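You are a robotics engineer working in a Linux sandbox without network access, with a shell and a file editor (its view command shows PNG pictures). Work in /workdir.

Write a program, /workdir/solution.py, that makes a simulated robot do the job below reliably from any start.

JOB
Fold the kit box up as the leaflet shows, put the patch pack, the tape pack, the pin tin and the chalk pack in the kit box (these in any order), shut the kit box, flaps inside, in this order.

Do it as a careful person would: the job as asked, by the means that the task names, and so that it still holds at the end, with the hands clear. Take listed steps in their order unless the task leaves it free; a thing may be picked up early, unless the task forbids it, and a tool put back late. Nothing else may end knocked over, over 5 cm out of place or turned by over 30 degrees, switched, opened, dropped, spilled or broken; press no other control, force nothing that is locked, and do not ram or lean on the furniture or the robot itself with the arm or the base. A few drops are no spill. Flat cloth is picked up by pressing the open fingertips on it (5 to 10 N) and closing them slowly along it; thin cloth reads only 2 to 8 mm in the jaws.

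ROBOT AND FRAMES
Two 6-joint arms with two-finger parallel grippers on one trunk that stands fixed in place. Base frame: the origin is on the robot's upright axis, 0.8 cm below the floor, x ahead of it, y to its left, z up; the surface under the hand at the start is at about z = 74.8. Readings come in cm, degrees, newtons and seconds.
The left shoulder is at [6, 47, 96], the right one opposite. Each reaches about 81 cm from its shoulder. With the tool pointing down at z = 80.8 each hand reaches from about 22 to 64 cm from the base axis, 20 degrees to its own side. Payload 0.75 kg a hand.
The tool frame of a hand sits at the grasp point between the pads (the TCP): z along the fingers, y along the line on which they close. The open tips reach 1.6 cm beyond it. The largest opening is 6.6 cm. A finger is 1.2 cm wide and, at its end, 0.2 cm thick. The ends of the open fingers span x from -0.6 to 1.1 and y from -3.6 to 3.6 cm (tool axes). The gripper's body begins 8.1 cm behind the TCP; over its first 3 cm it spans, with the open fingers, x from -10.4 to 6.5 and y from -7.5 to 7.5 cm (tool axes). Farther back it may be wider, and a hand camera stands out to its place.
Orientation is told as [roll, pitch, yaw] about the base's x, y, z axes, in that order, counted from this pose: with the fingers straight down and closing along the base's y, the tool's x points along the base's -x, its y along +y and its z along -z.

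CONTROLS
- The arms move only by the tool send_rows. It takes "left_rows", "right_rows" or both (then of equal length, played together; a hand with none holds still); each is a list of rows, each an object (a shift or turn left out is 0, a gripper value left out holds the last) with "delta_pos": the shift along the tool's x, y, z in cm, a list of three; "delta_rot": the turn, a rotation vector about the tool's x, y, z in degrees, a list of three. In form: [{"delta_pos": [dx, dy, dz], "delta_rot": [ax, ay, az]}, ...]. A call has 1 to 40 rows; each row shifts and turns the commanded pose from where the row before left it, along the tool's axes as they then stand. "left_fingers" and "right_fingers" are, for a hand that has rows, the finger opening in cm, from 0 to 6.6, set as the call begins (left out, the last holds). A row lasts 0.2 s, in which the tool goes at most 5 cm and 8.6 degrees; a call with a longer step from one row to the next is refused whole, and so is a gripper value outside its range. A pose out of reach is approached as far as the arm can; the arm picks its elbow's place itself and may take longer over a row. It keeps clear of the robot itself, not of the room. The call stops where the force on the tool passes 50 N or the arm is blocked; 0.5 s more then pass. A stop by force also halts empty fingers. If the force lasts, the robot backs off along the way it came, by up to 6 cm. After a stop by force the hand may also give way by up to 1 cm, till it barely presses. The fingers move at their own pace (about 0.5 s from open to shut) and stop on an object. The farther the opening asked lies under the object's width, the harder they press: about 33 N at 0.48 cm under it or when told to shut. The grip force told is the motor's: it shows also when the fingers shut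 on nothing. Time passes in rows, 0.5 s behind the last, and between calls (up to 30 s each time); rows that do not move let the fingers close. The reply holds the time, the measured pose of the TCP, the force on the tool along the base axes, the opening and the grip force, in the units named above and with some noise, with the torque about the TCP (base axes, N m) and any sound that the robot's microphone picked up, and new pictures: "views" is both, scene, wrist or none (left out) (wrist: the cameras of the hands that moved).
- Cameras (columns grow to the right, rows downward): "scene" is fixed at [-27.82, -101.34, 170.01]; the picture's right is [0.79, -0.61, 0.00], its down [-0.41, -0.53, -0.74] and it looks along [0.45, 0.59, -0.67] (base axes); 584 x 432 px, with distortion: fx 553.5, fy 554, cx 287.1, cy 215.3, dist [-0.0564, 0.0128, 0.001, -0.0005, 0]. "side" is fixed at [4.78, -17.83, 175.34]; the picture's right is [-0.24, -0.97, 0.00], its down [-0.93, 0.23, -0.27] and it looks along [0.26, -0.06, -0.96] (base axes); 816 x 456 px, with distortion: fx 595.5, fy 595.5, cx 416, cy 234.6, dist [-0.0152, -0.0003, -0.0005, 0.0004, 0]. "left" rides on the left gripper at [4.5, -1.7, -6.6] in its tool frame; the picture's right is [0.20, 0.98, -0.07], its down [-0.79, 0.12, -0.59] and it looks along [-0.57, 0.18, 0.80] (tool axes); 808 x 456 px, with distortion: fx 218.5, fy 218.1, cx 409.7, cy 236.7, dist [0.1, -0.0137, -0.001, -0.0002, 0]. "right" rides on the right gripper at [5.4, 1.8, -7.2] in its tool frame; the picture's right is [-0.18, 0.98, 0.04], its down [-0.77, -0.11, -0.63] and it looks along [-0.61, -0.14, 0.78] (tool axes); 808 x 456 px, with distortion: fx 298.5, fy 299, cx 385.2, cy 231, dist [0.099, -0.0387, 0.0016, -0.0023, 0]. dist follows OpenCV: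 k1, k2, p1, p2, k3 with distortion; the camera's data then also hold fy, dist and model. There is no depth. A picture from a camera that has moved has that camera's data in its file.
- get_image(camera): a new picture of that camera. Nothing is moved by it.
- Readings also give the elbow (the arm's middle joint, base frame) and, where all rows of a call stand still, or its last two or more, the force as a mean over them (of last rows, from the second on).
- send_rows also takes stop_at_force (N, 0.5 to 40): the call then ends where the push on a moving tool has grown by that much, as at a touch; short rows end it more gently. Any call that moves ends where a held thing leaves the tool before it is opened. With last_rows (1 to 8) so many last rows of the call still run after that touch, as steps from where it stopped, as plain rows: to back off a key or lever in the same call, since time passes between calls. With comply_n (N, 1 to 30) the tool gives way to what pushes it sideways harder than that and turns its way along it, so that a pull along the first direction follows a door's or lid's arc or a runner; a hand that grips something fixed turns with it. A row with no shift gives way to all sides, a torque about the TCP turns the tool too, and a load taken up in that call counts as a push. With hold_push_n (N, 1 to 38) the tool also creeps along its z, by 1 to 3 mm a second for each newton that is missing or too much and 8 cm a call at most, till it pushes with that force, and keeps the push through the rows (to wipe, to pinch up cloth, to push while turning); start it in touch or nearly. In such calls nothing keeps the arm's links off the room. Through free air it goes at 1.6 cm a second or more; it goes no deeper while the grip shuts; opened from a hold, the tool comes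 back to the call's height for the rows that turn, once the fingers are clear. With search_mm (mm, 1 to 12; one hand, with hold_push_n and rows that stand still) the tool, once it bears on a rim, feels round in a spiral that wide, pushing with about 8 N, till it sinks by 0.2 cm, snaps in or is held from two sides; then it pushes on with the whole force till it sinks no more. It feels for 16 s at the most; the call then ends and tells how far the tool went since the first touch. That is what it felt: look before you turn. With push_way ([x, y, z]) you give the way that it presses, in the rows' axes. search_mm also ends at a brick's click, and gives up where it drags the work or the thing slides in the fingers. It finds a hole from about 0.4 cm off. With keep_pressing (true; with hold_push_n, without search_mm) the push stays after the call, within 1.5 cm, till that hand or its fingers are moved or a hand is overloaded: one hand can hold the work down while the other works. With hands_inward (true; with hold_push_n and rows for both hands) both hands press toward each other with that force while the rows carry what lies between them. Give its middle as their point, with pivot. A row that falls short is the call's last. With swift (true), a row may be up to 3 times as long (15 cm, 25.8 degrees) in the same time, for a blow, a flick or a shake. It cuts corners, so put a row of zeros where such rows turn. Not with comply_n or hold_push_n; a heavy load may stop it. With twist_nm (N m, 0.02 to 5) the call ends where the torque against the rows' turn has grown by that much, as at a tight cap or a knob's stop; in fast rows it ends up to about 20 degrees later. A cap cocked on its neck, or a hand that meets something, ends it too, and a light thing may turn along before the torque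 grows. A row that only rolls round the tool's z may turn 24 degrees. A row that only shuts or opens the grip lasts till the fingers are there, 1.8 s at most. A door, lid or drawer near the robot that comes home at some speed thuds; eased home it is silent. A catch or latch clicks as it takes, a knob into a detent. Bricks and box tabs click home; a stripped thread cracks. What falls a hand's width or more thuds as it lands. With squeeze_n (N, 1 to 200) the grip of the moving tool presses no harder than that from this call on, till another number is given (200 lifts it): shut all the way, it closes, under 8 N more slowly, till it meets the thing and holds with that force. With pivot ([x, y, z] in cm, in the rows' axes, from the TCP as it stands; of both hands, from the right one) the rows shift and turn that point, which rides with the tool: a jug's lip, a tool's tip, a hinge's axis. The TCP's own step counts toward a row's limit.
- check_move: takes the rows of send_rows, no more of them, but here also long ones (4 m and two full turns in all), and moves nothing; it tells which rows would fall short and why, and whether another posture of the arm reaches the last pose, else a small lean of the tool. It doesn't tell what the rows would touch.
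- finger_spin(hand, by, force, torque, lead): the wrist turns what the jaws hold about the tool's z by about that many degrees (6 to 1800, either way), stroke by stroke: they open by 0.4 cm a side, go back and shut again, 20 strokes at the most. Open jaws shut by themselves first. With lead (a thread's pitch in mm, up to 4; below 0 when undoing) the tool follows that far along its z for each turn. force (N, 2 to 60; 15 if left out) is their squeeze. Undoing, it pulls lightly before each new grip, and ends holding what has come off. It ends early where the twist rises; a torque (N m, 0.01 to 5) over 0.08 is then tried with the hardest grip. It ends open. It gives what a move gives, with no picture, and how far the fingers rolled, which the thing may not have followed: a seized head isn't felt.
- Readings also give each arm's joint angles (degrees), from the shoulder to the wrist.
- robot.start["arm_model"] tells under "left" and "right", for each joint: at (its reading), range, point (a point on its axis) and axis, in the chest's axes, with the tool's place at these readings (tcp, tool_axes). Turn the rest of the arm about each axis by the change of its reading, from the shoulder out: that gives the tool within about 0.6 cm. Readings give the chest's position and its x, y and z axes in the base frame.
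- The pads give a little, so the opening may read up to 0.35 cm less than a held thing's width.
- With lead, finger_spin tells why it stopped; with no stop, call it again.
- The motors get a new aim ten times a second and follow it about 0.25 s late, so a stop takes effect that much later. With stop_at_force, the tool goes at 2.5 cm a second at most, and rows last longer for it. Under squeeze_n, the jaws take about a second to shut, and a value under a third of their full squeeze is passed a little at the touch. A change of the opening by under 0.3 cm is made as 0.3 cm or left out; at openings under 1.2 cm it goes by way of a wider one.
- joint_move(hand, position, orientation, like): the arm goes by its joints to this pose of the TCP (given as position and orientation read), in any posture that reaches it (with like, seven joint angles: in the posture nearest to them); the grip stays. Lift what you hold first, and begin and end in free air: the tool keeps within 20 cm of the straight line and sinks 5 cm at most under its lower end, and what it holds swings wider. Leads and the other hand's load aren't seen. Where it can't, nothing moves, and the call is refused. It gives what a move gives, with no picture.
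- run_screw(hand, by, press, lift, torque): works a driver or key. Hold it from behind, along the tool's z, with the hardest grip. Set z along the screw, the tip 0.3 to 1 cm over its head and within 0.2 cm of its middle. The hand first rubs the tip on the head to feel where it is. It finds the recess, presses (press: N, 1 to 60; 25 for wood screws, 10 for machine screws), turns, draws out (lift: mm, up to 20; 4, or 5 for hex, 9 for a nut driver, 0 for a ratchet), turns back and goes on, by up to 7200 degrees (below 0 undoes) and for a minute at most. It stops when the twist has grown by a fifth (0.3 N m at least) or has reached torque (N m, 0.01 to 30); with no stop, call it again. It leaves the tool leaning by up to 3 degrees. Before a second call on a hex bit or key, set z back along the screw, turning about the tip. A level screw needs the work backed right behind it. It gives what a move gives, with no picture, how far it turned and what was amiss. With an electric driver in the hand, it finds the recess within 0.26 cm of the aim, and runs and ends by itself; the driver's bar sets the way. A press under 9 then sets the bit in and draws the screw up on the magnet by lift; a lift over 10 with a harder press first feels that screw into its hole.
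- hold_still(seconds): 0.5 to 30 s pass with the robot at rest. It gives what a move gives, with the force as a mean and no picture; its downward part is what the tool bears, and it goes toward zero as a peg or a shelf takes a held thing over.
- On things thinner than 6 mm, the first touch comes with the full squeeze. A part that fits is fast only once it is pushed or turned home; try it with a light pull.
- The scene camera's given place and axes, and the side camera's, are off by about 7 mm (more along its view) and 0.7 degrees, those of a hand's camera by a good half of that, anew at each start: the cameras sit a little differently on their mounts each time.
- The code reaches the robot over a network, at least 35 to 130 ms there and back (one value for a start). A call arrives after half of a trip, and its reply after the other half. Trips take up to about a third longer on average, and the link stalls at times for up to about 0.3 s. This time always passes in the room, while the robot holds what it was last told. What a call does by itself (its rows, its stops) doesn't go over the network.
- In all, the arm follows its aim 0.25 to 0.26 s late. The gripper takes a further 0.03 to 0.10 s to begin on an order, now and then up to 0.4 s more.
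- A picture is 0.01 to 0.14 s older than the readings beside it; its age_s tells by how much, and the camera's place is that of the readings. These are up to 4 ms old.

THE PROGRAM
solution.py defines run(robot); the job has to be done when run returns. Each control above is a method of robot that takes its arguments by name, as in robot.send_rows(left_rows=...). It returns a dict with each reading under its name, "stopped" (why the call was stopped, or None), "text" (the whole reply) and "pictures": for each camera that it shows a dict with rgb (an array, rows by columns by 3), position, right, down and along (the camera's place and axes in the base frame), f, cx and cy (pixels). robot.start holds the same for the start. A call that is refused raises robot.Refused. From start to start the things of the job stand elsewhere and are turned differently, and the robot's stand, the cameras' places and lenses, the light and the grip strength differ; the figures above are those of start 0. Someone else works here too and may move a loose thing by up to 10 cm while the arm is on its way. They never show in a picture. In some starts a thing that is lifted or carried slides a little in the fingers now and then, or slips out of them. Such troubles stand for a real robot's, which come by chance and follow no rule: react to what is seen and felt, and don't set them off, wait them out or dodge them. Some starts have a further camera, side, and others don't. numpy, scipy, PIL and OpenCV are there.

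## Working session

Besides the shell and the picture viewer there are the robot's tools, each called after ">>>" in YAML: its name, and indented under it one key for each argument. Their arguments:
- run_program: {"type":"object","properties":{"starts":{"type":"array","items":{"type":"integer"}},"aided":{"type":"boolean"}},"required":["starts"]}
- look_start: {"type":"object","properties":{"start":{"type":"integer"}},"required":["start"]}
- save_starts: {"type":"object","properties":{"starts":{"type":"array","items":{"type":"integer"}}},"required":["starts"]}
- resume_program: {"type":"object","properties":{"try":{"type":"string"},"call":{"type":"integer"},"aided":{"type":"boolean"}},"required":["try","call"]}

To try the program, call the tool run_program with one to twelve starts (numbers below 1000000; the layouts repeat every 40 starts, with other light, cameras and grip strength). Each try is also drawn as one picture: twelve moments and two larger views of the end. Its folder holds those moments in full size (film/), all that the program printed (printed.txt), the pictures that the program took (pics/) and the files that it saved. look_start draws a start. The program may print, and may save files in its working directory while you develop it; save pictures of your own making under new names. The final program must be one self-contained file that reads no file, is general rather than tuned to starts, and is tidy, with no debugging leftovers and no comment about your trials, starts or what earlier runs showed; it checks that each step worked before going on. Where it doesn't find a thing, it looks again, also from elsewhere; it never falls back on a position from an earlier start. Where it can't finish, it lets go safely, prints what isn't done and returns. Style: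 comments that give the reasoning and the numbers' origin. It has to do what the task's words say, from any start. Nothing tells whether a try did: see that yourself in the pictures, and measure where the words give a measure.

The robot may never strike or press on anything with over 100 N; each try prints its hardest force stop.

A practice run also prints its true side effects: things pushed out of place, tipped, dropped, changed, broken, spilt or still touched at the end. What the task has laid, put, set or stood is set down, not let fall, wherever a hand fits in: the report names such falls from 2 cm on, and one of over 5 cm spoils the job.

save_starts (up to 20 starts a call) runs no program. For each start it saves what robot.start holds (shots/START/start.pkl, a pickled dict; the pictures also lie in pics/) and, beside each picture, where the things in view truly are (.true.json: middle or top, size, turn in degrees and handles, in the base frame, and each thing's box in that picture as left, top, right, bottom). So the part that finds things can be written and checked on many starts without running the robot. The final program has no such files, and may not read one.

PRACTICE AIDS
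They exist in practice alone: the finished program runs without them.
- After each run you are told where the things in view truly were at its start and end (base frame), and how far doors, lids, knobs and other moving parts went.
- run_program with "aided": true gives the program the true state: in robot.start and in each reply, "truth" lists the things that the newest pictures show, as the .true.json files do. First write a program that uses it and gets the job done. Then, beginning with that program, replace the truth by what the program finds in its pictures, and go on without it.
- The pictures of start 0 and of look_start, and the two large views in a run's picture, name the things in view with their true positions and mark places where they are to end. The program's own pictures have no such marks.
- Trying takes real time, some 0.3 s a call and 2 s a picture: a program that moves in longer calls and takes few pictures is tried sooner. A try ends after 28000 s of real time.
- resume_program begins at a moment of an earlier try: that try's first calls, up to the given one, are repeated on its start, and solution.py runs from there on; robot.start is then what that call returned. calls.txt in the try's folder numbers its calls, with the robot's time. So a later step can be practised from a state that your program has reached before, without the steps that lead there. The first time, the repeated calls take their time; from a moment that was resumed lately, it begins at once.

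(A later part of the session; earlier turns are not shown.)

```bash
cd /workdir && sed -n 1,260p src/p6.py
```

```text
# ---------------------------------------------------------------- the folding steps
# All poses in this part are in the box frame.

# One hand's share in a step: the poses that it goes through, and what they were made from.
Part = namedtuple("Part", "hand choice poses opening")


def bent(out, degrees):
    """The direction of a panel that lay towards `out` and is bent up by so many degrees."""
    return out * cos(degrees) + UP * sin(degrees)


def slanted(tilt, roll):
    """Tool axes with the fingers tilted towards +Y; at roll 0 they close along X."""
    return turn(EX, tilt) @ turn(UP, roll) @ frame(-UP, EX)


def on_panel(angles, name, point):
    """Where a point, given on the flat blank, is when that panel is folded."""
    origin, axes = panel_poses(angles)[name]
    return origin + axes @ point


def holding_down(hand, y, tilts):
    """The ways for a shut hand to pin the flat card; a tilted fingertip stands on its corner."""
    axes = [slanted(tilt, roll) for tilt, roll in product(tilts, (0, 90, 180, 270))]
    return [Part(hand, None, [(EY * y + UP * (CARD + 0.5 * abs(a[2, 0])), a)], 0) for a in axes]


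class Step:
    """A step of the leaflet.

    `peak` holds the angles to which it bends its creases, `result` those that they
    spring back to, `least` those that the next steps can do with, and `scans` all
    that a look afterwards has to reckon with.
    """
    name, peak, result, least, scans = "", {}, {}, {}, []
    rounds = 1           # how often it has to be done when all goes well
    slant = 0            # how far off plumb the look afterwards has to be
    in_place = False     # whether it has to follow the step before without a move of the box
    may_unfold = False   # whether card may spring up between the jaws as they let go

    def roles(self, angles):
        """For each hand that is needed, the parts that it could play."""
        raise NotImplementedError

    def shortfall(self, scene):
        return max(least - scene.box.angles[name] for name, least in self.least.items())


class Crease(Step):
    """One finger pins the card inside the crease while the other draws the panel's edge over it.

    The jaws span little more than the panel, so this takes several rounds: the
    steeper the panel stands, the farther inside the first finger can be set.
    """
    rounds = 3

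    def __init__(self, panel, middle, peak, least):
        self.name, self.panel = f"folding up the {panel}", panel
        self.peak, self.result, self.least = {panel: peak}, {panel: 0.6 * peak}, {panel: least}
        self.scans = [{panel: range(0, 112, 3)}]
        _, self.out, at, self.width, _ = PANELS[panel]
        self.crease = self.out * at + EY * middle

    def pose(self, flip, inset, tilt, opening):
        across = bent(self.out, tilt)
        pinned = self.crease - self.out * inset + UP * 0.25
        return pinned + across * opening / 2, frame(-bent(self.out, tilt + 90), flip * across)

    def roles(self, angles):
        first = 6.2 - self.width
        stages = (first, 0, OPEN), (first, 30, OPEN), (first, 50, OPEN), (3.2, 0, OPEN), (3.2, 45, 2.5)
        return [[Part(hand, flip, [self.pose(flip, *stage) for stage in stages], OPEN)
                 for hand, flip in product(HANDS, (1, -1))]]

    def run(self, job, part):
        start = job.box.angles[self.panel]
        if start < 17:
            self.lever(job, part.hand, part.choice)
        else:
            self.draw_over(job, part.hand, part.choice, start)

    def lever(self, job, hand, flip):
        """Nothing gets under a flat panel: squeeze against its edge and tip the hand.

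        The outer finger starts 4 mm beyond the edge and 1 mm over the table, so that all
        of the push is on the inner one. That one slips if the squeeze passes a third of
        the push. So the arm leans inwards to take some of its load, and the squeeze is
        eased as the hand tips, since the push then shuts the jaws too.
        """
        drive, inset = job.drive, 6.2 - self.width
        job.press(hand, self.pose(flip, inset, -1.4, OPEN), OPEN, 30)
        drive.arms[hand].force -= job.box.pose()[1] @ self.out * 4
        drive.move(hand)
        drive.move(hand, fingers=0, squeeze_n=9, still=5)
        for tilts, squeeze in zip(np.linspace(2.4, 48, 20).reshape(5, 4), (6, 3, 1.5, 1.5, 1.5)):
            drive.keep_push(hand, 29)
            job.move(hand, *[self.pose(flip, inset, tilt, drive.opening(hand)) for tilt in tilts], squeeze_n=squeeze)
            if drive.opening(hand) < self.width - 0.6:
                raise Setback("the panel's edge slipped off the finger")
        drive.wait(5)
        for opening in (drive.opening(hand) + 0.4, OPEN):   # opening drives the lower finger into the table
            drive.arms[hand].force *= 0.6
            job.move(hand, self.pose(flip, inset, 48, opening), fingers=opening, still=2)
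        job.move(hand, *[self.pose(flip, inset, tilt, OPEN) for tilt in range(45, -1, -5)])

    def strokes(self, start, inset):
        """Tilts and openings at which the panel's edge stays on one spot of the outer pad."""
        on_pad, strokes = self.width * sin(start) - 0.1, [(0, inset + self.width * cos(start))]
        for angle in np.linspace(start, self.peak[self.panel], 9)[1:]:
            edge = self.out * inset + bent(self.out, angle) * self.width
            rolling = np.degrees(np.arctan2(edge[2], edge @ self.out) - np.arcsin(min(on_pad / norm(edge), 1)))
            if rolling > 48 and angle < 103:   # the hand can tip no farther, and the edge would jam
                break
            tilt = min(max(rolling, angle - 85, strokes[-1][0]), strokes[-1][0] + 12, 45)
            strokes.append((tilt, max(edge @ bent(self.out, tilt), inset * sin(angle) / sin(angle - tilt))))
        return strokes

    def draw_over(self, job, hand, flip, start):
        inset = min(6.1 - self.width * cos(start), 4.3)
        strokes = self.strokes(start, inset)
        job.press(hand, self.pose(flip, inset, 0, OPEN), OPEN, 26)
        for tilt, opening in strokes:   # the jaws only push when asked for less than is between them
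            job.drive.keep_push(hand, 26)
            job.move(hand, self.pose(flip, inset, tilt, opening - 0.2), fingers=opening - 0.4, squeeze_n=9, degrees=3)
        job.drive.wait(8)
        for tilt, opening in strokes[:1:-1]:   # ease it back, or it would fling the blank about
            job.drive.keep_push(hand, 12)
            job.move(hand, self.pose(flip, inset, tilt, opening), fingers=opening)


class Ear(Step):
    """The outer finger sweeps an ear round its upright crease while the other hand pins the blank.

    It pushes low down and with its flat inner face: pushed at the top, the side wall
    would lean in and jam the ear on the floor.
    """
    OPENING = 4.5

    def __init__(self, side, end):
        self.panel, self.wall = f"{side} {end} ear", f"{side} side"
        self.name = f"turning in the {self.panel}"
        self.peak, self.result = {self.panel: 160}, {self.wall: 83, self.panel: 93}
        self.least = {self.wall: 72, self.panel: 86}
        self.scans = [{self.wall: range(35, 96, 3), self.panel: range(0, 112, 3)}]
        self.x, self.y = (1 if side == "far" else -1), (1 if end == "front" else -1)

    def pose(self, axes, angle):
        """The fingertip 4.2 cm out along the ear, half a finger behind it and 7 mm over the floor."""
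        angles = {**dict.fromkeys(PANELS, 0), self.wall: 80, self.panel: angle}
        foot = on_panel(angles, self.panel, (9.2 * self.x, 12 * self.y, -0.5))
        return foot * (1, 1, 0) + UP - EX * self.x * self.OPENING / 2, axes

    def righting(self, axes, leaning_at):
        """Come down outside the side wall's top edge, well clear of the ear, and push the wall upright."""
        outside = 9.7 + WALL * cos(leaning_at)
        return [(np.array([self.x * (x - self.OPENING / 2), 1 + 3 * self.y, z]), axes)
                for x, z in ((outside, 7.5), (outside, 3.5 * sin(leaning_at)), (8.7, 3.5))]

    def roles(self, angles):
        if self.y > 0:
            holds, hand, tilts = holding_down("right", -7, (15, 30, 40)), "left", (-4, -15)
        else:
            holds, hand, tilts = holding_down("left", 7, (-15, -30, -40)), "right", (12, 28)
        pushes = []
        for axes in (slanted(tilt, roll) for tilt, roll in product(tilts, (0, 180))):
            sweep = [self.pose(axes, angle) for angle in (-30, 45, 100, 160)]
            pushes.append(Part(hand, axes, sweep + self.righting(axes, 65), self.OPENING))
        return [holds, pushes]

    def stand_wall_up(self, job, push, leaning_at):
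        path = self.righting(push.choice, leaning_at)
        job.move(push.hand, *path, step=1.2)
        job.drive.wait(8)
        job.move(push.hand, *path[::-1])

    def run(self, job, hold, push):
        def arc(start, end):
            return [self.pose(push.choice, angle) for angle in np.linspace(start, end, 14)]

        job.press(hold.hand, hold.poses[0], 0, 24)
        sweep, back = arc(min(job.box.angles[self.panel], 85) - 30, self.peak[self.panel]), arc(150, 70)
        job.approach(push.hand, sweep[0], self.OPENING)
        if job.box.angles[self.wall] < 74:
            self.stand_wall_up(job, push, job.box.angles[self.wall] - 5)
        job.move(push.hand, shifted(sweep[0], UP * 6.5), *sweep, step=1)
        job.drive.wait(9)
        job.move(push.hand, *back, shifted(back[-1], UP * 6.5))
        self.stand_wall_up(job, push, 65)   # the ear has pushed it out that far


class LiftFront(Step):
    """Lift the front wall by the standing inner wall, so that a finger will fit under it."""
    name = "lifting the front wall"
    peak, result, least = {"front": 62}, {"front": 33}, {"front": 20}
    scans = [{"front": range(0, 61, 4), "inner": range(40, 91, 5)}]

    @staticmethod
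    def pose(flip, front):
        upright = 78 + 0.4 * front   # the soft inner crease gives, so the hand need not turn fully
        root = EY * 8.16 + UP * CARD / 2 + bent(EY, front) * 5.98
        return root + bent(EY, upright) * 1.5, frame(-bent(EY, upright), flip * EY)

    def roles(self, angles):
        return [holding_down("right", -3.5, (28, 38)),
                [Part("left", flip, [self.pose(flip, a) for a in (0, 62)], 3) for flip in (1, -1)]]

    def run(self, job, hold, lift):
        job.press("right", hold.poses[0], 0, 22)
        arc = [self.pose(lift.choice, a) for a in np.linspace(job.box.angles["front"], self.peak["front"], 12)]
        job.approach("left", arc[0], 4.5)
        job.pinch("left", arc[0], 12)
        job.move("left", *arc)
        job.drive.wait(8)
        job.move("left", *[self.pose(lift.choice, a) for a in (55, 48, 41, 34)])
        job.drive.move("left", fingers=4.5, still=2)


class RollFront(Step):
    """Roll the front wall over the ears, and press it down till its tabs click into the floor.

    The left hand's jaws are a fork: the outer finger stands the wall up and backs it,
    the inner one draws the inner wall over and down. The right hand pins the blank
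    meanwhile, and then presses on the fold that the fork holds together.
    """
    name, may_unfold = "locking the front wall", True
    result = peak = dict.fromkeys(
        ("front", "rim", "inner", "far side", "near side", "far front ear", "near front ear"), 90)
    scans = [{"front": range(20, 91, 5), "rim": (0, 20, 40, 60, 85), "inner": (65, 80, 95)},
             {"far side": range(70, 91, 4)}, {"near side": range(70, 91, 4)}]
    # Height of the outer fingertip, tilt and opening. The jaws narrow while they are still
    # high, so that the inner fingertip lands on the inner wall's face and not on its edge.
    OVER = ((5.2, 48, 4.2), (3.8, 45, 4.6), (3.6, 30, 4.2), (3.4, 22, 4.0), (3.2, 15, 3.7),
            (3.0, 5, 3.4), (2.5, 0, 2.8), (1.7, 0, 2.4), (1.7, 0, 1.6), (1.7, 0, 0.8))

    @staticmethod
    def fork(flip, y, z, tilt, opening):
        return np.array([3, y, z]) - bent(EY, -tilt) * opening / 2, frame(-bent(EY, 90 - tilt), flip * EY)

    def roles(self, angles):
        stages = (16, 1, 40, OPEN), (8.1, 5.2, 48, OPEN), (8.5, 2.5, 0, 2.8)
        on_fold = [(np.array([-7, 7.75, 5.85]), turn(EY, -lean) @ slanted(tilt, roll))
                   for (tilt, lean), roll in product(((15, 28), (30, 15), (28, 28)), (0, 180))]
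        return [[hold._replace(poses=hold.poses + [pose])
                 for pose, hold in product(on_fold, holding_down("right", -3.5, [33]))],
                [Part("left", flip, [self.fork(flip, *stage) for stage in stages], 4) for flip in (1, -1)]]

    def shortfall(self, scene):
        return max(80 - scene.box.angles["front"], 3 * (not scene.box.clicked))

    def run(self, job, hold, roll):
        job.press("right", hold.poses[0], 0, 22)
        if job.box.angles["front"] < 80:
            self.stand_up(job, roll.choice)
            self.roll_over(job, roll.choice, self.OVER)
        else:
            job.approach("left", roll.poses[-1], 2.8)
            self.roll_over(job, roll.choice, self.OVER[-4:])
        job.box.angles.update(self.result)
```

```bash
cd /workdir && cat src/p1.py | sed -n 150,388p
```

```text
    rolled = forearm @ about(0, q[3])
    axes = rolled @ about(1, q[4]) @ about(0, q[5]) @ FLANGE
    points = np.array([SHOULDER[hand], SHOULDER[hand], elbow, wrist, wrist, wrist])
    lines = np.array([UP, waist[:, 1], waist[:, 1], forearm[:, 0], rolled[:, 1], axes[:, 2]])
    return (wrist + axes[:, 2] * WRIST_TO_TIP, axes), points, lines


def forward(hand, q):
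    return chain(hand, q)[0]


def inverse(hand, pose):
    """Joint angles for a pose (or an array of poses), and the room left in cm.

    The room is negative out of reach; 4 degrees to a joint's limit count as 1 cm.
    """
    point, axes = pose
    wrist = point - axes[..., 2] * WRIST_TO_TIP - SHOULDER[hand]
    out, span = norm(wrist[..., :2]), norm(wrist)
    waist = np.arctan2(wrist[..., 1], wrist[..., 0])
    corner = (UPPER_ARM ** 2 + span ** 2 - FOREARM ** 2) / (2 * UPPER_ARM * span)
    lean = np.arctan2(out, wrist[..., 2]) - np.arccos(np.clip(corner, -1, 1))
    dip = np.arctan2(UPPER_ARM * np.cos(lean) - wrist[..., 2], out - UPPER_ARM * np.sin(lean))
    M = about(1, -dip) @ about(2, -waist) @ axes @ FLANGE.T
    shoulder = lean - UPPER_ARM_CRANK
    q = np.stack([waist, shoulder, dip - shoulder + np.pi / 2,
                  np.arctan2(M[..., 1, 0], -M[..., 2, 0]), np.arccos(np.clip(M[..., 0, 0], -1, 1)),
                  np.arctan2(M[..., 0, 1], M[..., 0, 2])], axis=-1)
    to_limits = np.minimum(np.degrees(q) - JOINT_LOW, JOINT_HIGH - np.degrees(q)).min(axis=-1)
    return q, np.minimum(to_limits / 4, UPPER_ARM + FOREARM - 0.6 - span)


def weight_torques(pose, points, lines):
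    """Torque (N m) of the arm's own weight about each joint, from three lumped masses."""
    lumps = ((1, 0.8, 0.3 * points[1] + 0.7 * points[2]),
             (2, 0.75, 0.4 * points[2] + 0.6 * points[3]),
             (5, 0.75, points[3] + pose[1] @ [-1, 0, 8]))
    torques = np.zeros(6)
    for last, mass, centre in lumps:
        torques[:last + 1] += force_torques(centre, -UP * mass * 9.81, points, lines)[:last + 1]
    return torques


def force_torques(at, force, points, lines):
    return np.sum(np.cross((at - points) / 100, force) * lines, axis=1)


def read_pose(reply, hand):
    axes = Rotation.from_euler("xyz", reply[hand + "_orientation"], degrees=True).as_matrix()
    axes = axes @ POINTING_DOWN
    return reply[hand + "_position"] + axes[:, 2] * TCP_TO_TIP, axes


def tool_centre(pose):
    return shifted(pose, -pose[1][:, 2] * TCP_TO_TIP)


class Arm:
    """One arm's calibration, and the command that makes its soft joints end up at their aim."""

    def __init__(self, hand, reply):
        self.hand = hand
        self.offset = np.zeros(6)            # true joint angles minus read ones
        self.mount = camera_mount(reply, hand)
        self.mat_colours = []                # the mat as this arm's camera has shown it so far
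        self.sent = read_pose(reply, hand)   # the pose that the robot was last told
        self.q = inverse(hand, self.sent)[0]  # the joint readings aimed at
        self.way = np.zeros(6)               # direction in which each joint last moved
        self.trim = np.zeros(6)              # degrees added after a look at the readings
        self.force = np.zeros(3)             # force that the fingertips are to exert
        self.shut = False                    # whether the fingers were last told to shut

    def pose(self):
        return forward(self.hand, self.q + self.offset)

    def solve(self, pose):
        q, room = inverse(self.hand, pose)
        if room < -0.5:
            raise Setback(f"a pose is out of the {self.hand} hand's reach")
        return q - self.offset

    def command_for(self, q):
        """Aim at q and return the pose to send: q plus sag, friction band and load."""
        change = np.degrees(q - self.q)
        self.q = q
        if not self.force[2]:   # on the table, a jump across the band would change the push by 15 N
            self.way = np.clip(self.way + change / 0.1, -1, 1)
        self.trim *= np.exp(-np.abs(change).max() / 15)
        pose, points, lines = chain(self.hand, q)
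        weight = weight_torques(pose, points, lines)
        lag = (JOINT_SAG * weight + self.way * (JOINT_BAND + JOINT_BAND_PER_LOAD * np.abs(weight))
               + JOINT_GIVE * force_torques(pose[0], self.force, points, lines) + self.trim)
        return forward(self.hand, q + np.radians(lag))


class Drive:
    """Moves both hands through true poses, and keeps the latest readings."""

    def __init__(self, robot):
        self.robot = robot
        self.reply = robot.start
        self.arms = {hand: Arm(hand, robot.start) for hand in HANDS}
        self.clicks = 0

    def aim(self, hand):
        return self.arms[hand].pose()

    def joints(self, hand):
        return inverse(hand, read_pose(self.reply, hand))[0]

    def at(self, hand):
        return forward(hand, self.joints(hand) + self.arms[hand].offset)

    def opening(self, hand):
        return self.reply[hand + "_opening"]

    def push(self, hand):
        return self.reply[hand + "_wrist_force"][2]

    def take(self, reply):
        self.reply = reply
        self.clicks += sum(line.count("click") for line in reply["text"].split("\n")
                           if line.startswith("heard"))

    def wait(self, seconds):
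        self.take(self.robot.hold_still(seconds=seconds))

    def play(self, tracks, **options):
        """Run joint tracks of equal length, cut into rows of legal size and calls of 40."""
        rows = {hand: [] for hand in tracks}
        for hand, arm in self.arms.items():
            arm.shut = options.get(hand + "_fingers", not arm.shut) == 0
        for qs in zip(*tracks.values()):
            legs = {hand: (self.arms[hand].sent, self.arms[hand].command_for(q))
                    for hand, q in zip(tracks, qs)}
            count = max(steps_between(a, b, 4.5, 8.4) for a, b in legs.values())
            for hand, (a, b) in legs.items():
                poses = [tool_centre(blend(a, b, i / count)) for i in range(count + 1)]
                rows[hand] += [{"delta_pos": (p[1].T @ (n[0] - p[0])).tolist(),
                                "delta_rot": turn_between(p, n).tolist()}
                               for p, n in zip(poses, poses[1:])]
                self.arms[hand].sent = b
        for first in range(0, max(map(len, rows.values())), 40):
            part = {hand + "_rows": rows[hand][first:first + 40] for hand in tracks}
            self.take(self.robot.send_rows(**part, **options))
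            if self.reply["stopped"]:
                return self.after_stop(tracks, options)
            if "out of reach" in self.reply["text"]:   # the robot has dropped the rows that were left
                for hand in tracks:
                    self.start_from_readings(hand)
                    self.resend(hand)
                raise Setback("a move fell short")

    def after_stop(self, tracks, options):
        """The robot takes card between half-open jaws for a held thing; then the move just goes on."""
        aims = {hand: (arm.q, arm.force) for hand, arm in self.arms.items()}
        for hand in HANDS:
            self.start_from_readings(hand)
        why = self.reply["stopped"]
        if "left the tool" not in why or any(self.arms[hand].shut for hand in HANDS if hand + " hand" in why):
            raise Setback(f"the move was {why}")
        leader = next(iter(tracks))
        left = len(tracks[leader]) - norm(tracks[leader] - self.joints(leader)).argmin()
        for hand, (_, force) in aims.items():
            self.arms[hand].force = force
        self.play({hand: tracks.get(hand, [aims[hand][0]] * left)[-left:] for hand in HANDS}, **options)

    def start_from_readings(self, hand):
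        """After a stop the robot holds the pose that it has got to."""
        arm = self.arms[hand]
        arm.force, arm.way, arm.trim = np.zeros(3), np.zeros(6), np.zeros(6)
        arm.q = self.joints(hand)
        arm.sent = arm.command_for(arm.q)

    def move_both(self, paths, step=2.5, degrees=6.5, still=0, **options):
        """Go straight through lists of poses, at most step cm and so many degrees a row."""
        paths = {hand: [self.aim(hand)] + path for hand, path in paths.items()}
        tracks = {hand: [] for hand in paths}
        for legs in zip(*(zip(path, path[1:]) for path in paths.values())):
            count = max(steps_between(a, b, step, degrees) for a, b in legs)
            for hand, (a, b) in zip(paths, legs):
                tracks[hand] += [self.arms[hand].solve(blend(a, b, (i + 1) / count))
                                 for i in range(count)]
        self.play({hand: track + track[-1:] * still for hand, track in tracks.items()}, **options)

    def move(self, hand, *poses, fingers=None, **options):
        if fingers is not None:
            options[hand + "_fingers"] = float(np.clip(fingers, 0, OPEN))
        self.move_both({hand: list(poses) or [self.aim(hand)]}, **options)

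    def rise(self, hand, height, **options):
        """Take the load off the fingertips, then go straight up as far as the arm reaches."""
        self.arms[hand].force = np.zeros(3)
        poses = [shifted(self.aim(hand), UP * h) for h in np.linspace(0, height, 5)]
        self.move(hand, *[p for p in poses if inverse(hand, p)[1] > -0.5], step=4, **options)

    def settle(self, hand, most=1.2):
        """Read what the lag model has missed, so that the next move makes up for it."""
        arm = self.arms[hand]
        miss = norm(self.at(hand)[0] - arm.pose()[0])
        if miss > most:
            raise Setback(f"the {hand} hand is held {miss:.1f} cm off its aim")
        arm.trim += 0.7 * np.degrees(arm.q - self.joints(hand))

    def keep_push(self, hand, newtons):
        """Correct the downward push of the next move by what the last reading lacks."""
        force = self.arms[hand].force
        force[2] = np.clip(force[2] - 0.7 * (newtons - self.push(hand)), -2 * newtons, 0)

    def press(self, hand, pose, newtons):
        """From just above a surface: line up, touch down and bear on it."""
        self.move(hand, shifted(pose, UP * 0.7))
        self.settle(hand)
        self.move(hand, pose, step=0.35)
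        self.arms[hand].force = -UP * 0.7 * newtons
        for _ in range(4):
            self.move(hand)
            if self.push(hand) > 0.85 * newtons:
                return
            self.keep_push(hand, newtons)
        if self.push(hand) < 0.5 * newtons:
            raise Setback(f"the {hand} hand found nothing to press on")

    def resend(self, hand):
        """Rows are relative, so tell the robot the absolute pose again whenever it is safe."""
        arm = self.arms[hand]
        point, axes = tool_centre(arm.sent)
        angles = Rotation.from_matrix(axes @ POINTING_DOWN).as_euler("xyz", degrees=True)
        posture = np.insert(np.degrees(arm.q) * READING_SIGN[hand], 2, 0)
        try:
            self.take(self.robot.joint_move(
                hand=hand, position=point.tolist(), orientation=angles.tolist(), like=posture.tolist()))
        except self.robot.Refused:
            pass
        if norm(self.at(hand)[0] - arm.pose()[0]) > 2.5:
            self.start_from_readings(hand)
            raise Setback(f"the {hand} hand did not get where it was sent")
```

```bash
cd /workdir && cat src/p9.py
```

```text
# ---------------------------------------------------------------- the job

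# The leaflet's order. The sides stop at 135 degrees and the inner wall at 125; the wings are
# left springy so that they will grip the side walls; the tuck flap has to end past square.
STEPS = [
    Crease("far side", 0, peak=137, least=74), Crease("near side", 0, peak=137, least=74),
    Crease("inner", 0, peak=130, least=67),
    Ear("far", "back"), Ear("near", "back"), Ear("far", "front"), Ear("near", "front"),
    LiftFront(), RollFront(),
    Crease("near wing", -22.7, peak=105, least=50), Crease("far wing", -22.7, peak=105, least=50),
    Crease("tuck", 0, peak=172, least=96), RaiseLid(),
    # Front row first: its things are held along Y, where the back row would be in the fingers' way.
    Pack("tape pack", (-2.75, 2.9, 0)), Pack("pin tin", (4.5, 2.6, 0)),
    Pack("patch pack", (-3.0, -3.0, 0)), Pack("chalk pack", (3.7, -3.3, 90)),
    WingsIn(), Shut()]

# Fingertip x and y, tilt and heading of views that cover both arms' reach, from above the leaflet's top.
OVERVIEW = {"left": ((27, 5, 0, -10), (38, 12, 18, -20), (40, 30, 18, 0), (27, 33, 0, 10)),
            "right": ((27, -10, 0, 10), (38, -15, 18, 0), (40, -45, 12, -15), (27, -55, 0, -15), (27, -33, 0, 0))}


class Job:
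    """Goes through the steps, with a look at the box after each."""

    def __init__(self, robot):
        self.drive, self.scene = Drive(robot), Scene()
        self.box, self.pilot = self.scene.box, Pilot(self.drive, self.scene)
        self.planner, self.doubted = None, None
        self.left_to_do, self.fetched = list(STEPS), []

    # ---- what the steps are made of

    def move(self, hand, *poses, **options):
        self.drive.move(hand, *map(self.box.to_world, poses), **options)

    def approach(self, hand, pose, fingers, height=None):
        """Go above a pose, clear of the walls, and make sure that the box is still where it was."""
        above = shifted(pose, UP * (height or 9 - pose[0][2]))
        self.pilot.make_room(hand)
        view = self.pilot.view_from(hand, self.box.to_world(above), fingers)
        self.pilot.at_work.add(hand)
        self.check_place(view)
        return view

    def check_place(self, view):
        """A close view can mislead: once a full look has borne the place out, it is not doubted again."""
        if self.doubted is None or norm(self.doubted[:2] - self.box.place[:2]) > 1.5:
            if seems_moved(view, self.box):
                self.doubted = self.box.place
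                raise Setback("the box seems to have been moved")

    def press(self, hand, pose, fingers, newtons):
        self.approach(hand, pose, fingers)
        self.drive.press(hand, self.box.to_world(pose), newtons)

    def pinch(self, hand, pose, newtons):
        self.move(hand, shifted(pose, -pose[1][:, 2] * 4.5), pose)
        self.drive.settle(hand)
        self.drive.move(hand, fingers=0, squeeze_n=newtons, still=6)
        if self.drive.opening(hand) < 0.1:
            raise Setback(f"the {hand} hand shut on nothing")

    def let_go(self, wide=False):
        """Open what grips and lift the working hands off; the lower one pins the card, so it comes last."""
        drive = self.drive
        for hand in sorted(self.pilot.at_work, key=lambda h: -drive.at(h)[0][2]):
            for _ in range(3):
                try:
                    grips = drive.arms[hand].shut or drive.reply[hand + "_gripper_force"] > 3
                    if drive.opening(hand) > 0.1 and (grips or wide):
                        drive.arms[hand].force *= 0.3
                        drive.move(hand, fingers=OPEN if wide else drive.opening(hand) + 2, still=2)
                    drive.rise(hand, max(2, self.box.table + (14 if wide else 9) - drive.aim(hand)[0][2]))
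                    break
                except Setback as setback:
                    print(f"  while letting go, {setback}")
        self.pilot.at_work.clear()

    # ---- looking

    def overview(self, shift=(0, 0, 0)):
        poses = {hand: [(np.array([x, y, 110.0]) + shift, leaning(heading, tilt, heading))
                        for x, y, tilt, heading in OVERVIEW[hand]] for hand in HANDS}
        return [view for hand in HANDS for view in self.pilot.views_from(hand, poses[hand])]

    def calibrated_views(self):
        """Find the blank and calibrate both arms on it; None if its outline does not fit them all."""
        for arm in self.drive.arms.values():
            arm.offset, arm.mount = np.zeros(6), camera_mount(self.drive.robot.start, arm.hand)
        self.scene.room, self.scene.things = None, {}
        views = self.overview()
        self.box.place = np.array([38.0, -15, 0])   # middle of the search: the right arm's half of the table
        search_place([view for view in views if view.arm.hand == "right"], self.box, 24, 60)
        calibrate(views, self.box, self.drive.arms.values())
        self.scene.map(views)
        near = UP * np.array([[10], [17], [24]])
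        for hand, y, count in (("right", -16, 3), ("right", 2, 7), ("left", 5, 8)):
            poses = self.pilot.viewpoints(hand, carried_by(self.box.pose(), EY * y)[0], near)
            views += self.pilot.views_from(hand, most_varied(hand, poses, count))
        return views if calibrate(views, self.box, self.drive.arms.values()) > 0.55 else None

    def survey(self):
        """Calibrate, find the things, map the table and plan where to work."""
        views = self.calibrated_views() or self.calibrated_views()
        if not views:
            raise Setback("the flat blank was not found in the pictures")
        self.scene.find(views)
        for name in SIZES:
            if name not in self.scene.things:
                self.look_for(name)
        self.scene.map(views)
        # The blank is best moved by a standing wall: begin with the side that can be folded where it lies.
        self.left_to_do[:2] = sorted(STEPS[:2], key=lambda side: Options(
            self.scene.room, side.roles(self.box.angles), self.box.angles, side.peak).best(self.box.place)[1])
        self.planner = Planner(self.scene, self.left_to_do)

    def views_of(self, target, hands, distance=27, slant=0):
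        """A view of a point by each hand named, each from another side, and `slant` to 35 degrees more off plumb."""
        views, sights = [], []
        for hand in hands:
            arm = self.drive.arms[hand]
            above_fingertips = carried_by(arm.mount, np.array([0, -0.31, 1]) * distance)   # as the picture has it
            poses = self.pilot.viewpoints(hand, target, above_fingertips)
            if poses:
                ways = np.array([unit(target - point - axes @ arm.mount[0]) for point, axes in poses])
                costs = np.array([norm(inverse(hand, pose)[0] - arm.q) for pose in poses])
                off_plumb = np.degrees(np.arccos(-ways[:, 2]))
                costs += 0.14 * np.abs(off_plumb - np.clip(off_plumb, slant, slant + 35))
                costs += sum(15 * np.maximum(0, ways @ sight - cos(45)) for sight in sights)
                views += self.pilot.views_from(hand, [poses[costs.argmin()]])
                sights.append(ways[costs.argmin()])
        return views

    def look(self, hands, scans=(), slant=0):
        """Measure the box again: its place, and the creases that may have been bent."""
        box, cloud = self.box, folded_edges(self.box.angles)[0]
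        panels = [name for scan in scans for name in scan] or ["floor"]
        middles = [cloud[EDGE_PANEL == list(PANELS).index(name)].mean(axis=0) for name in panels]
        target = carried_by(box.pose(), 0.75 * np.mean(middles, axis=0))[0]
        before = box.place, dict(box.angles)
        outcomes = [(0, *before)]
        for cameras, distance, reaches, enough in (((list(hands) * 2)[:2], 27, [2.5], 0.45),
                                                   (("right", "left", "right"), 27, [2.5, 6, 13], 0.35),
                                                   (("left", "right", "left", "right"), 38, [6, 13, 20], 0.3)):
            views = self.views_of(target, cameras, distance, slant)
            for reach in reaches if views else ():
                box.place, box.angles = before[0], dict(before[1])
                outcomes.append((track(views, box, scans, reach) - reach / 200, box.place, box.angles))
            share, box.place, box.angles = max(outcomes, key=lambda outcome: outcome[0])
            if share > enough:
                return views
        box.place, box.angles = before
        raise Setback("the box is not to be made out in the pictures")

    def look_for(self, name):
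        """A thing is not where it was: look round that spot, then over the whole table."""
        last = self.scene.things.get(name)
        if last and self.scene.find(self.views_of(last.middle, HANDS), name, within=15):
            return
        if not any(self.scene.find(self.overview(shift), name) for shift in ((0, 0, 0), (2, 7, -3))):
            raise Setback(f"the {name} is nowhere to be seen")

    # ---- doing

    def clear_ground(self, step, places, lane):
        """Set aside what is in a step's way. Far things are fetched early, while no lid stands before them."""
        now, later = (self.planner.needed_ground(steps, places) for steps in ([step], self.left_to_do))
        for name, thing in sorted(self.scene.things.items(), key=lambda item: -item[1].middle[1]):
            in_the_way = (np.ptp(lane, axis=0).any() and self.planner.moving().covers(lane, thing).any()
                          or step.peak and self.planner.options[step].covers(places[:1], thing).any())
            if in_the_way or reach_down("left", thing.middle) < -1.5 and self.fetched.count(name) < 3:
                print(f"  setting the {name} aside")
                self.fetched.append(name)
                try:
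                    set_aside(self, name, now, later)
                except Setback as setback:
                    if in_the_way:
                        raise
                    print(f"  {setback}")
                self.let_go()

    def make_ready(self, step):
        """Bring the box to its place for a step."""
        places = self.planner.places(self.left_to_do)
        lane = np.linspace(self.box.place, places[0], 8)
        self.clear_ground(step, places, lane)
        if np.ptp(lane, axis=0).any():
            print(f"  moving the box to {places[0].tolist()}")
            (grip,), _ = self.planner.moving().best(lane)
            self.move_box(grip, lane)
            self.let_go()
            self.look([grip.hand])

    def move_box(self, grip, lane):
        hand, pose, drive = grip.hand, grip.poses[0], self.drive
        if grip.choice == "pinch":
            self.approach(hand, pose, 3.5)
            self.pinch(hand, pose, 25)
        else:
            self.press(hand, pose, OPEN, 14)
        path = []
        for self.box.place in lane:
            path.append(self.box.to_world(pose))
        if grip.choice == "pinch":   # 3 mm up, so that the soft arm never bears on the table
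            drive.move(hand, *[shifted(p, UP * 0.3) for p in path], path[-1], step=1, degrees=3)
            return
        for goal in path[1:]:        # friction holds the soft arm back; aim ahead by as much
            drive.keep_push(hand, 14)
            drive.move(hand, shifted(goal, (drive.aim(hand)[0] - drive.at(hand)[0]) * (1, 1, 0)), step=0.6)
        drive.move(hand, path[-1])

    def carry_out(self, step):
        """Repeat a step till a look shows it done; each extra round is judged a little more mildly."""
        self.doubted = None
        for attempt in range(step.rounds + 4):
            hands, went_well = HANDS, False
            try:
                self.make_ready(step)
                parts, _ = self.planner.options[step].best(self.box.place)
                hands = [part.hand for part in parts]
                step.run(self, *parts)
                went_well = True
            except Setback as setback:
                print(f"  {setback}")
            if went_well:
                self.box.angles.update(step.result)
            if self.pilot.at_work or not went_well:
                self.let_go(step.may_unfold)
                self.look(hands, step.scans, step.slant)
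            if step.shortfall(self.scene) <= 2 * max(0, attempt + 1 - step.rounds) and (went_well or step.result):
                return
        raise Setback(f"{step.name} did not succeed")

    def run(self):
        self.survey()
        while self.left_to_do:
            print(self.left_to_do[0].name)
            self.carry_out(self.left_to_do[0])
            self.left_to_do.pop(0)


def run(robot):
    job = Job(robot)
    try:
        job.run()
        print("The kit box is folded, packed and shut.")
    except Exception as trouble:   # whatever it is, the hands have to let go
        print(f"Stopped: {trouble}. Not done: {'; '.join(step.name for step in job.left_to_do)}.")
    job.let_go()
    for hand in HANDS:
        try:
            job.pilot.park(hand)
        except Setback as setback:
            print(f"The {hand} hand stays where it is: {setback}.")
```

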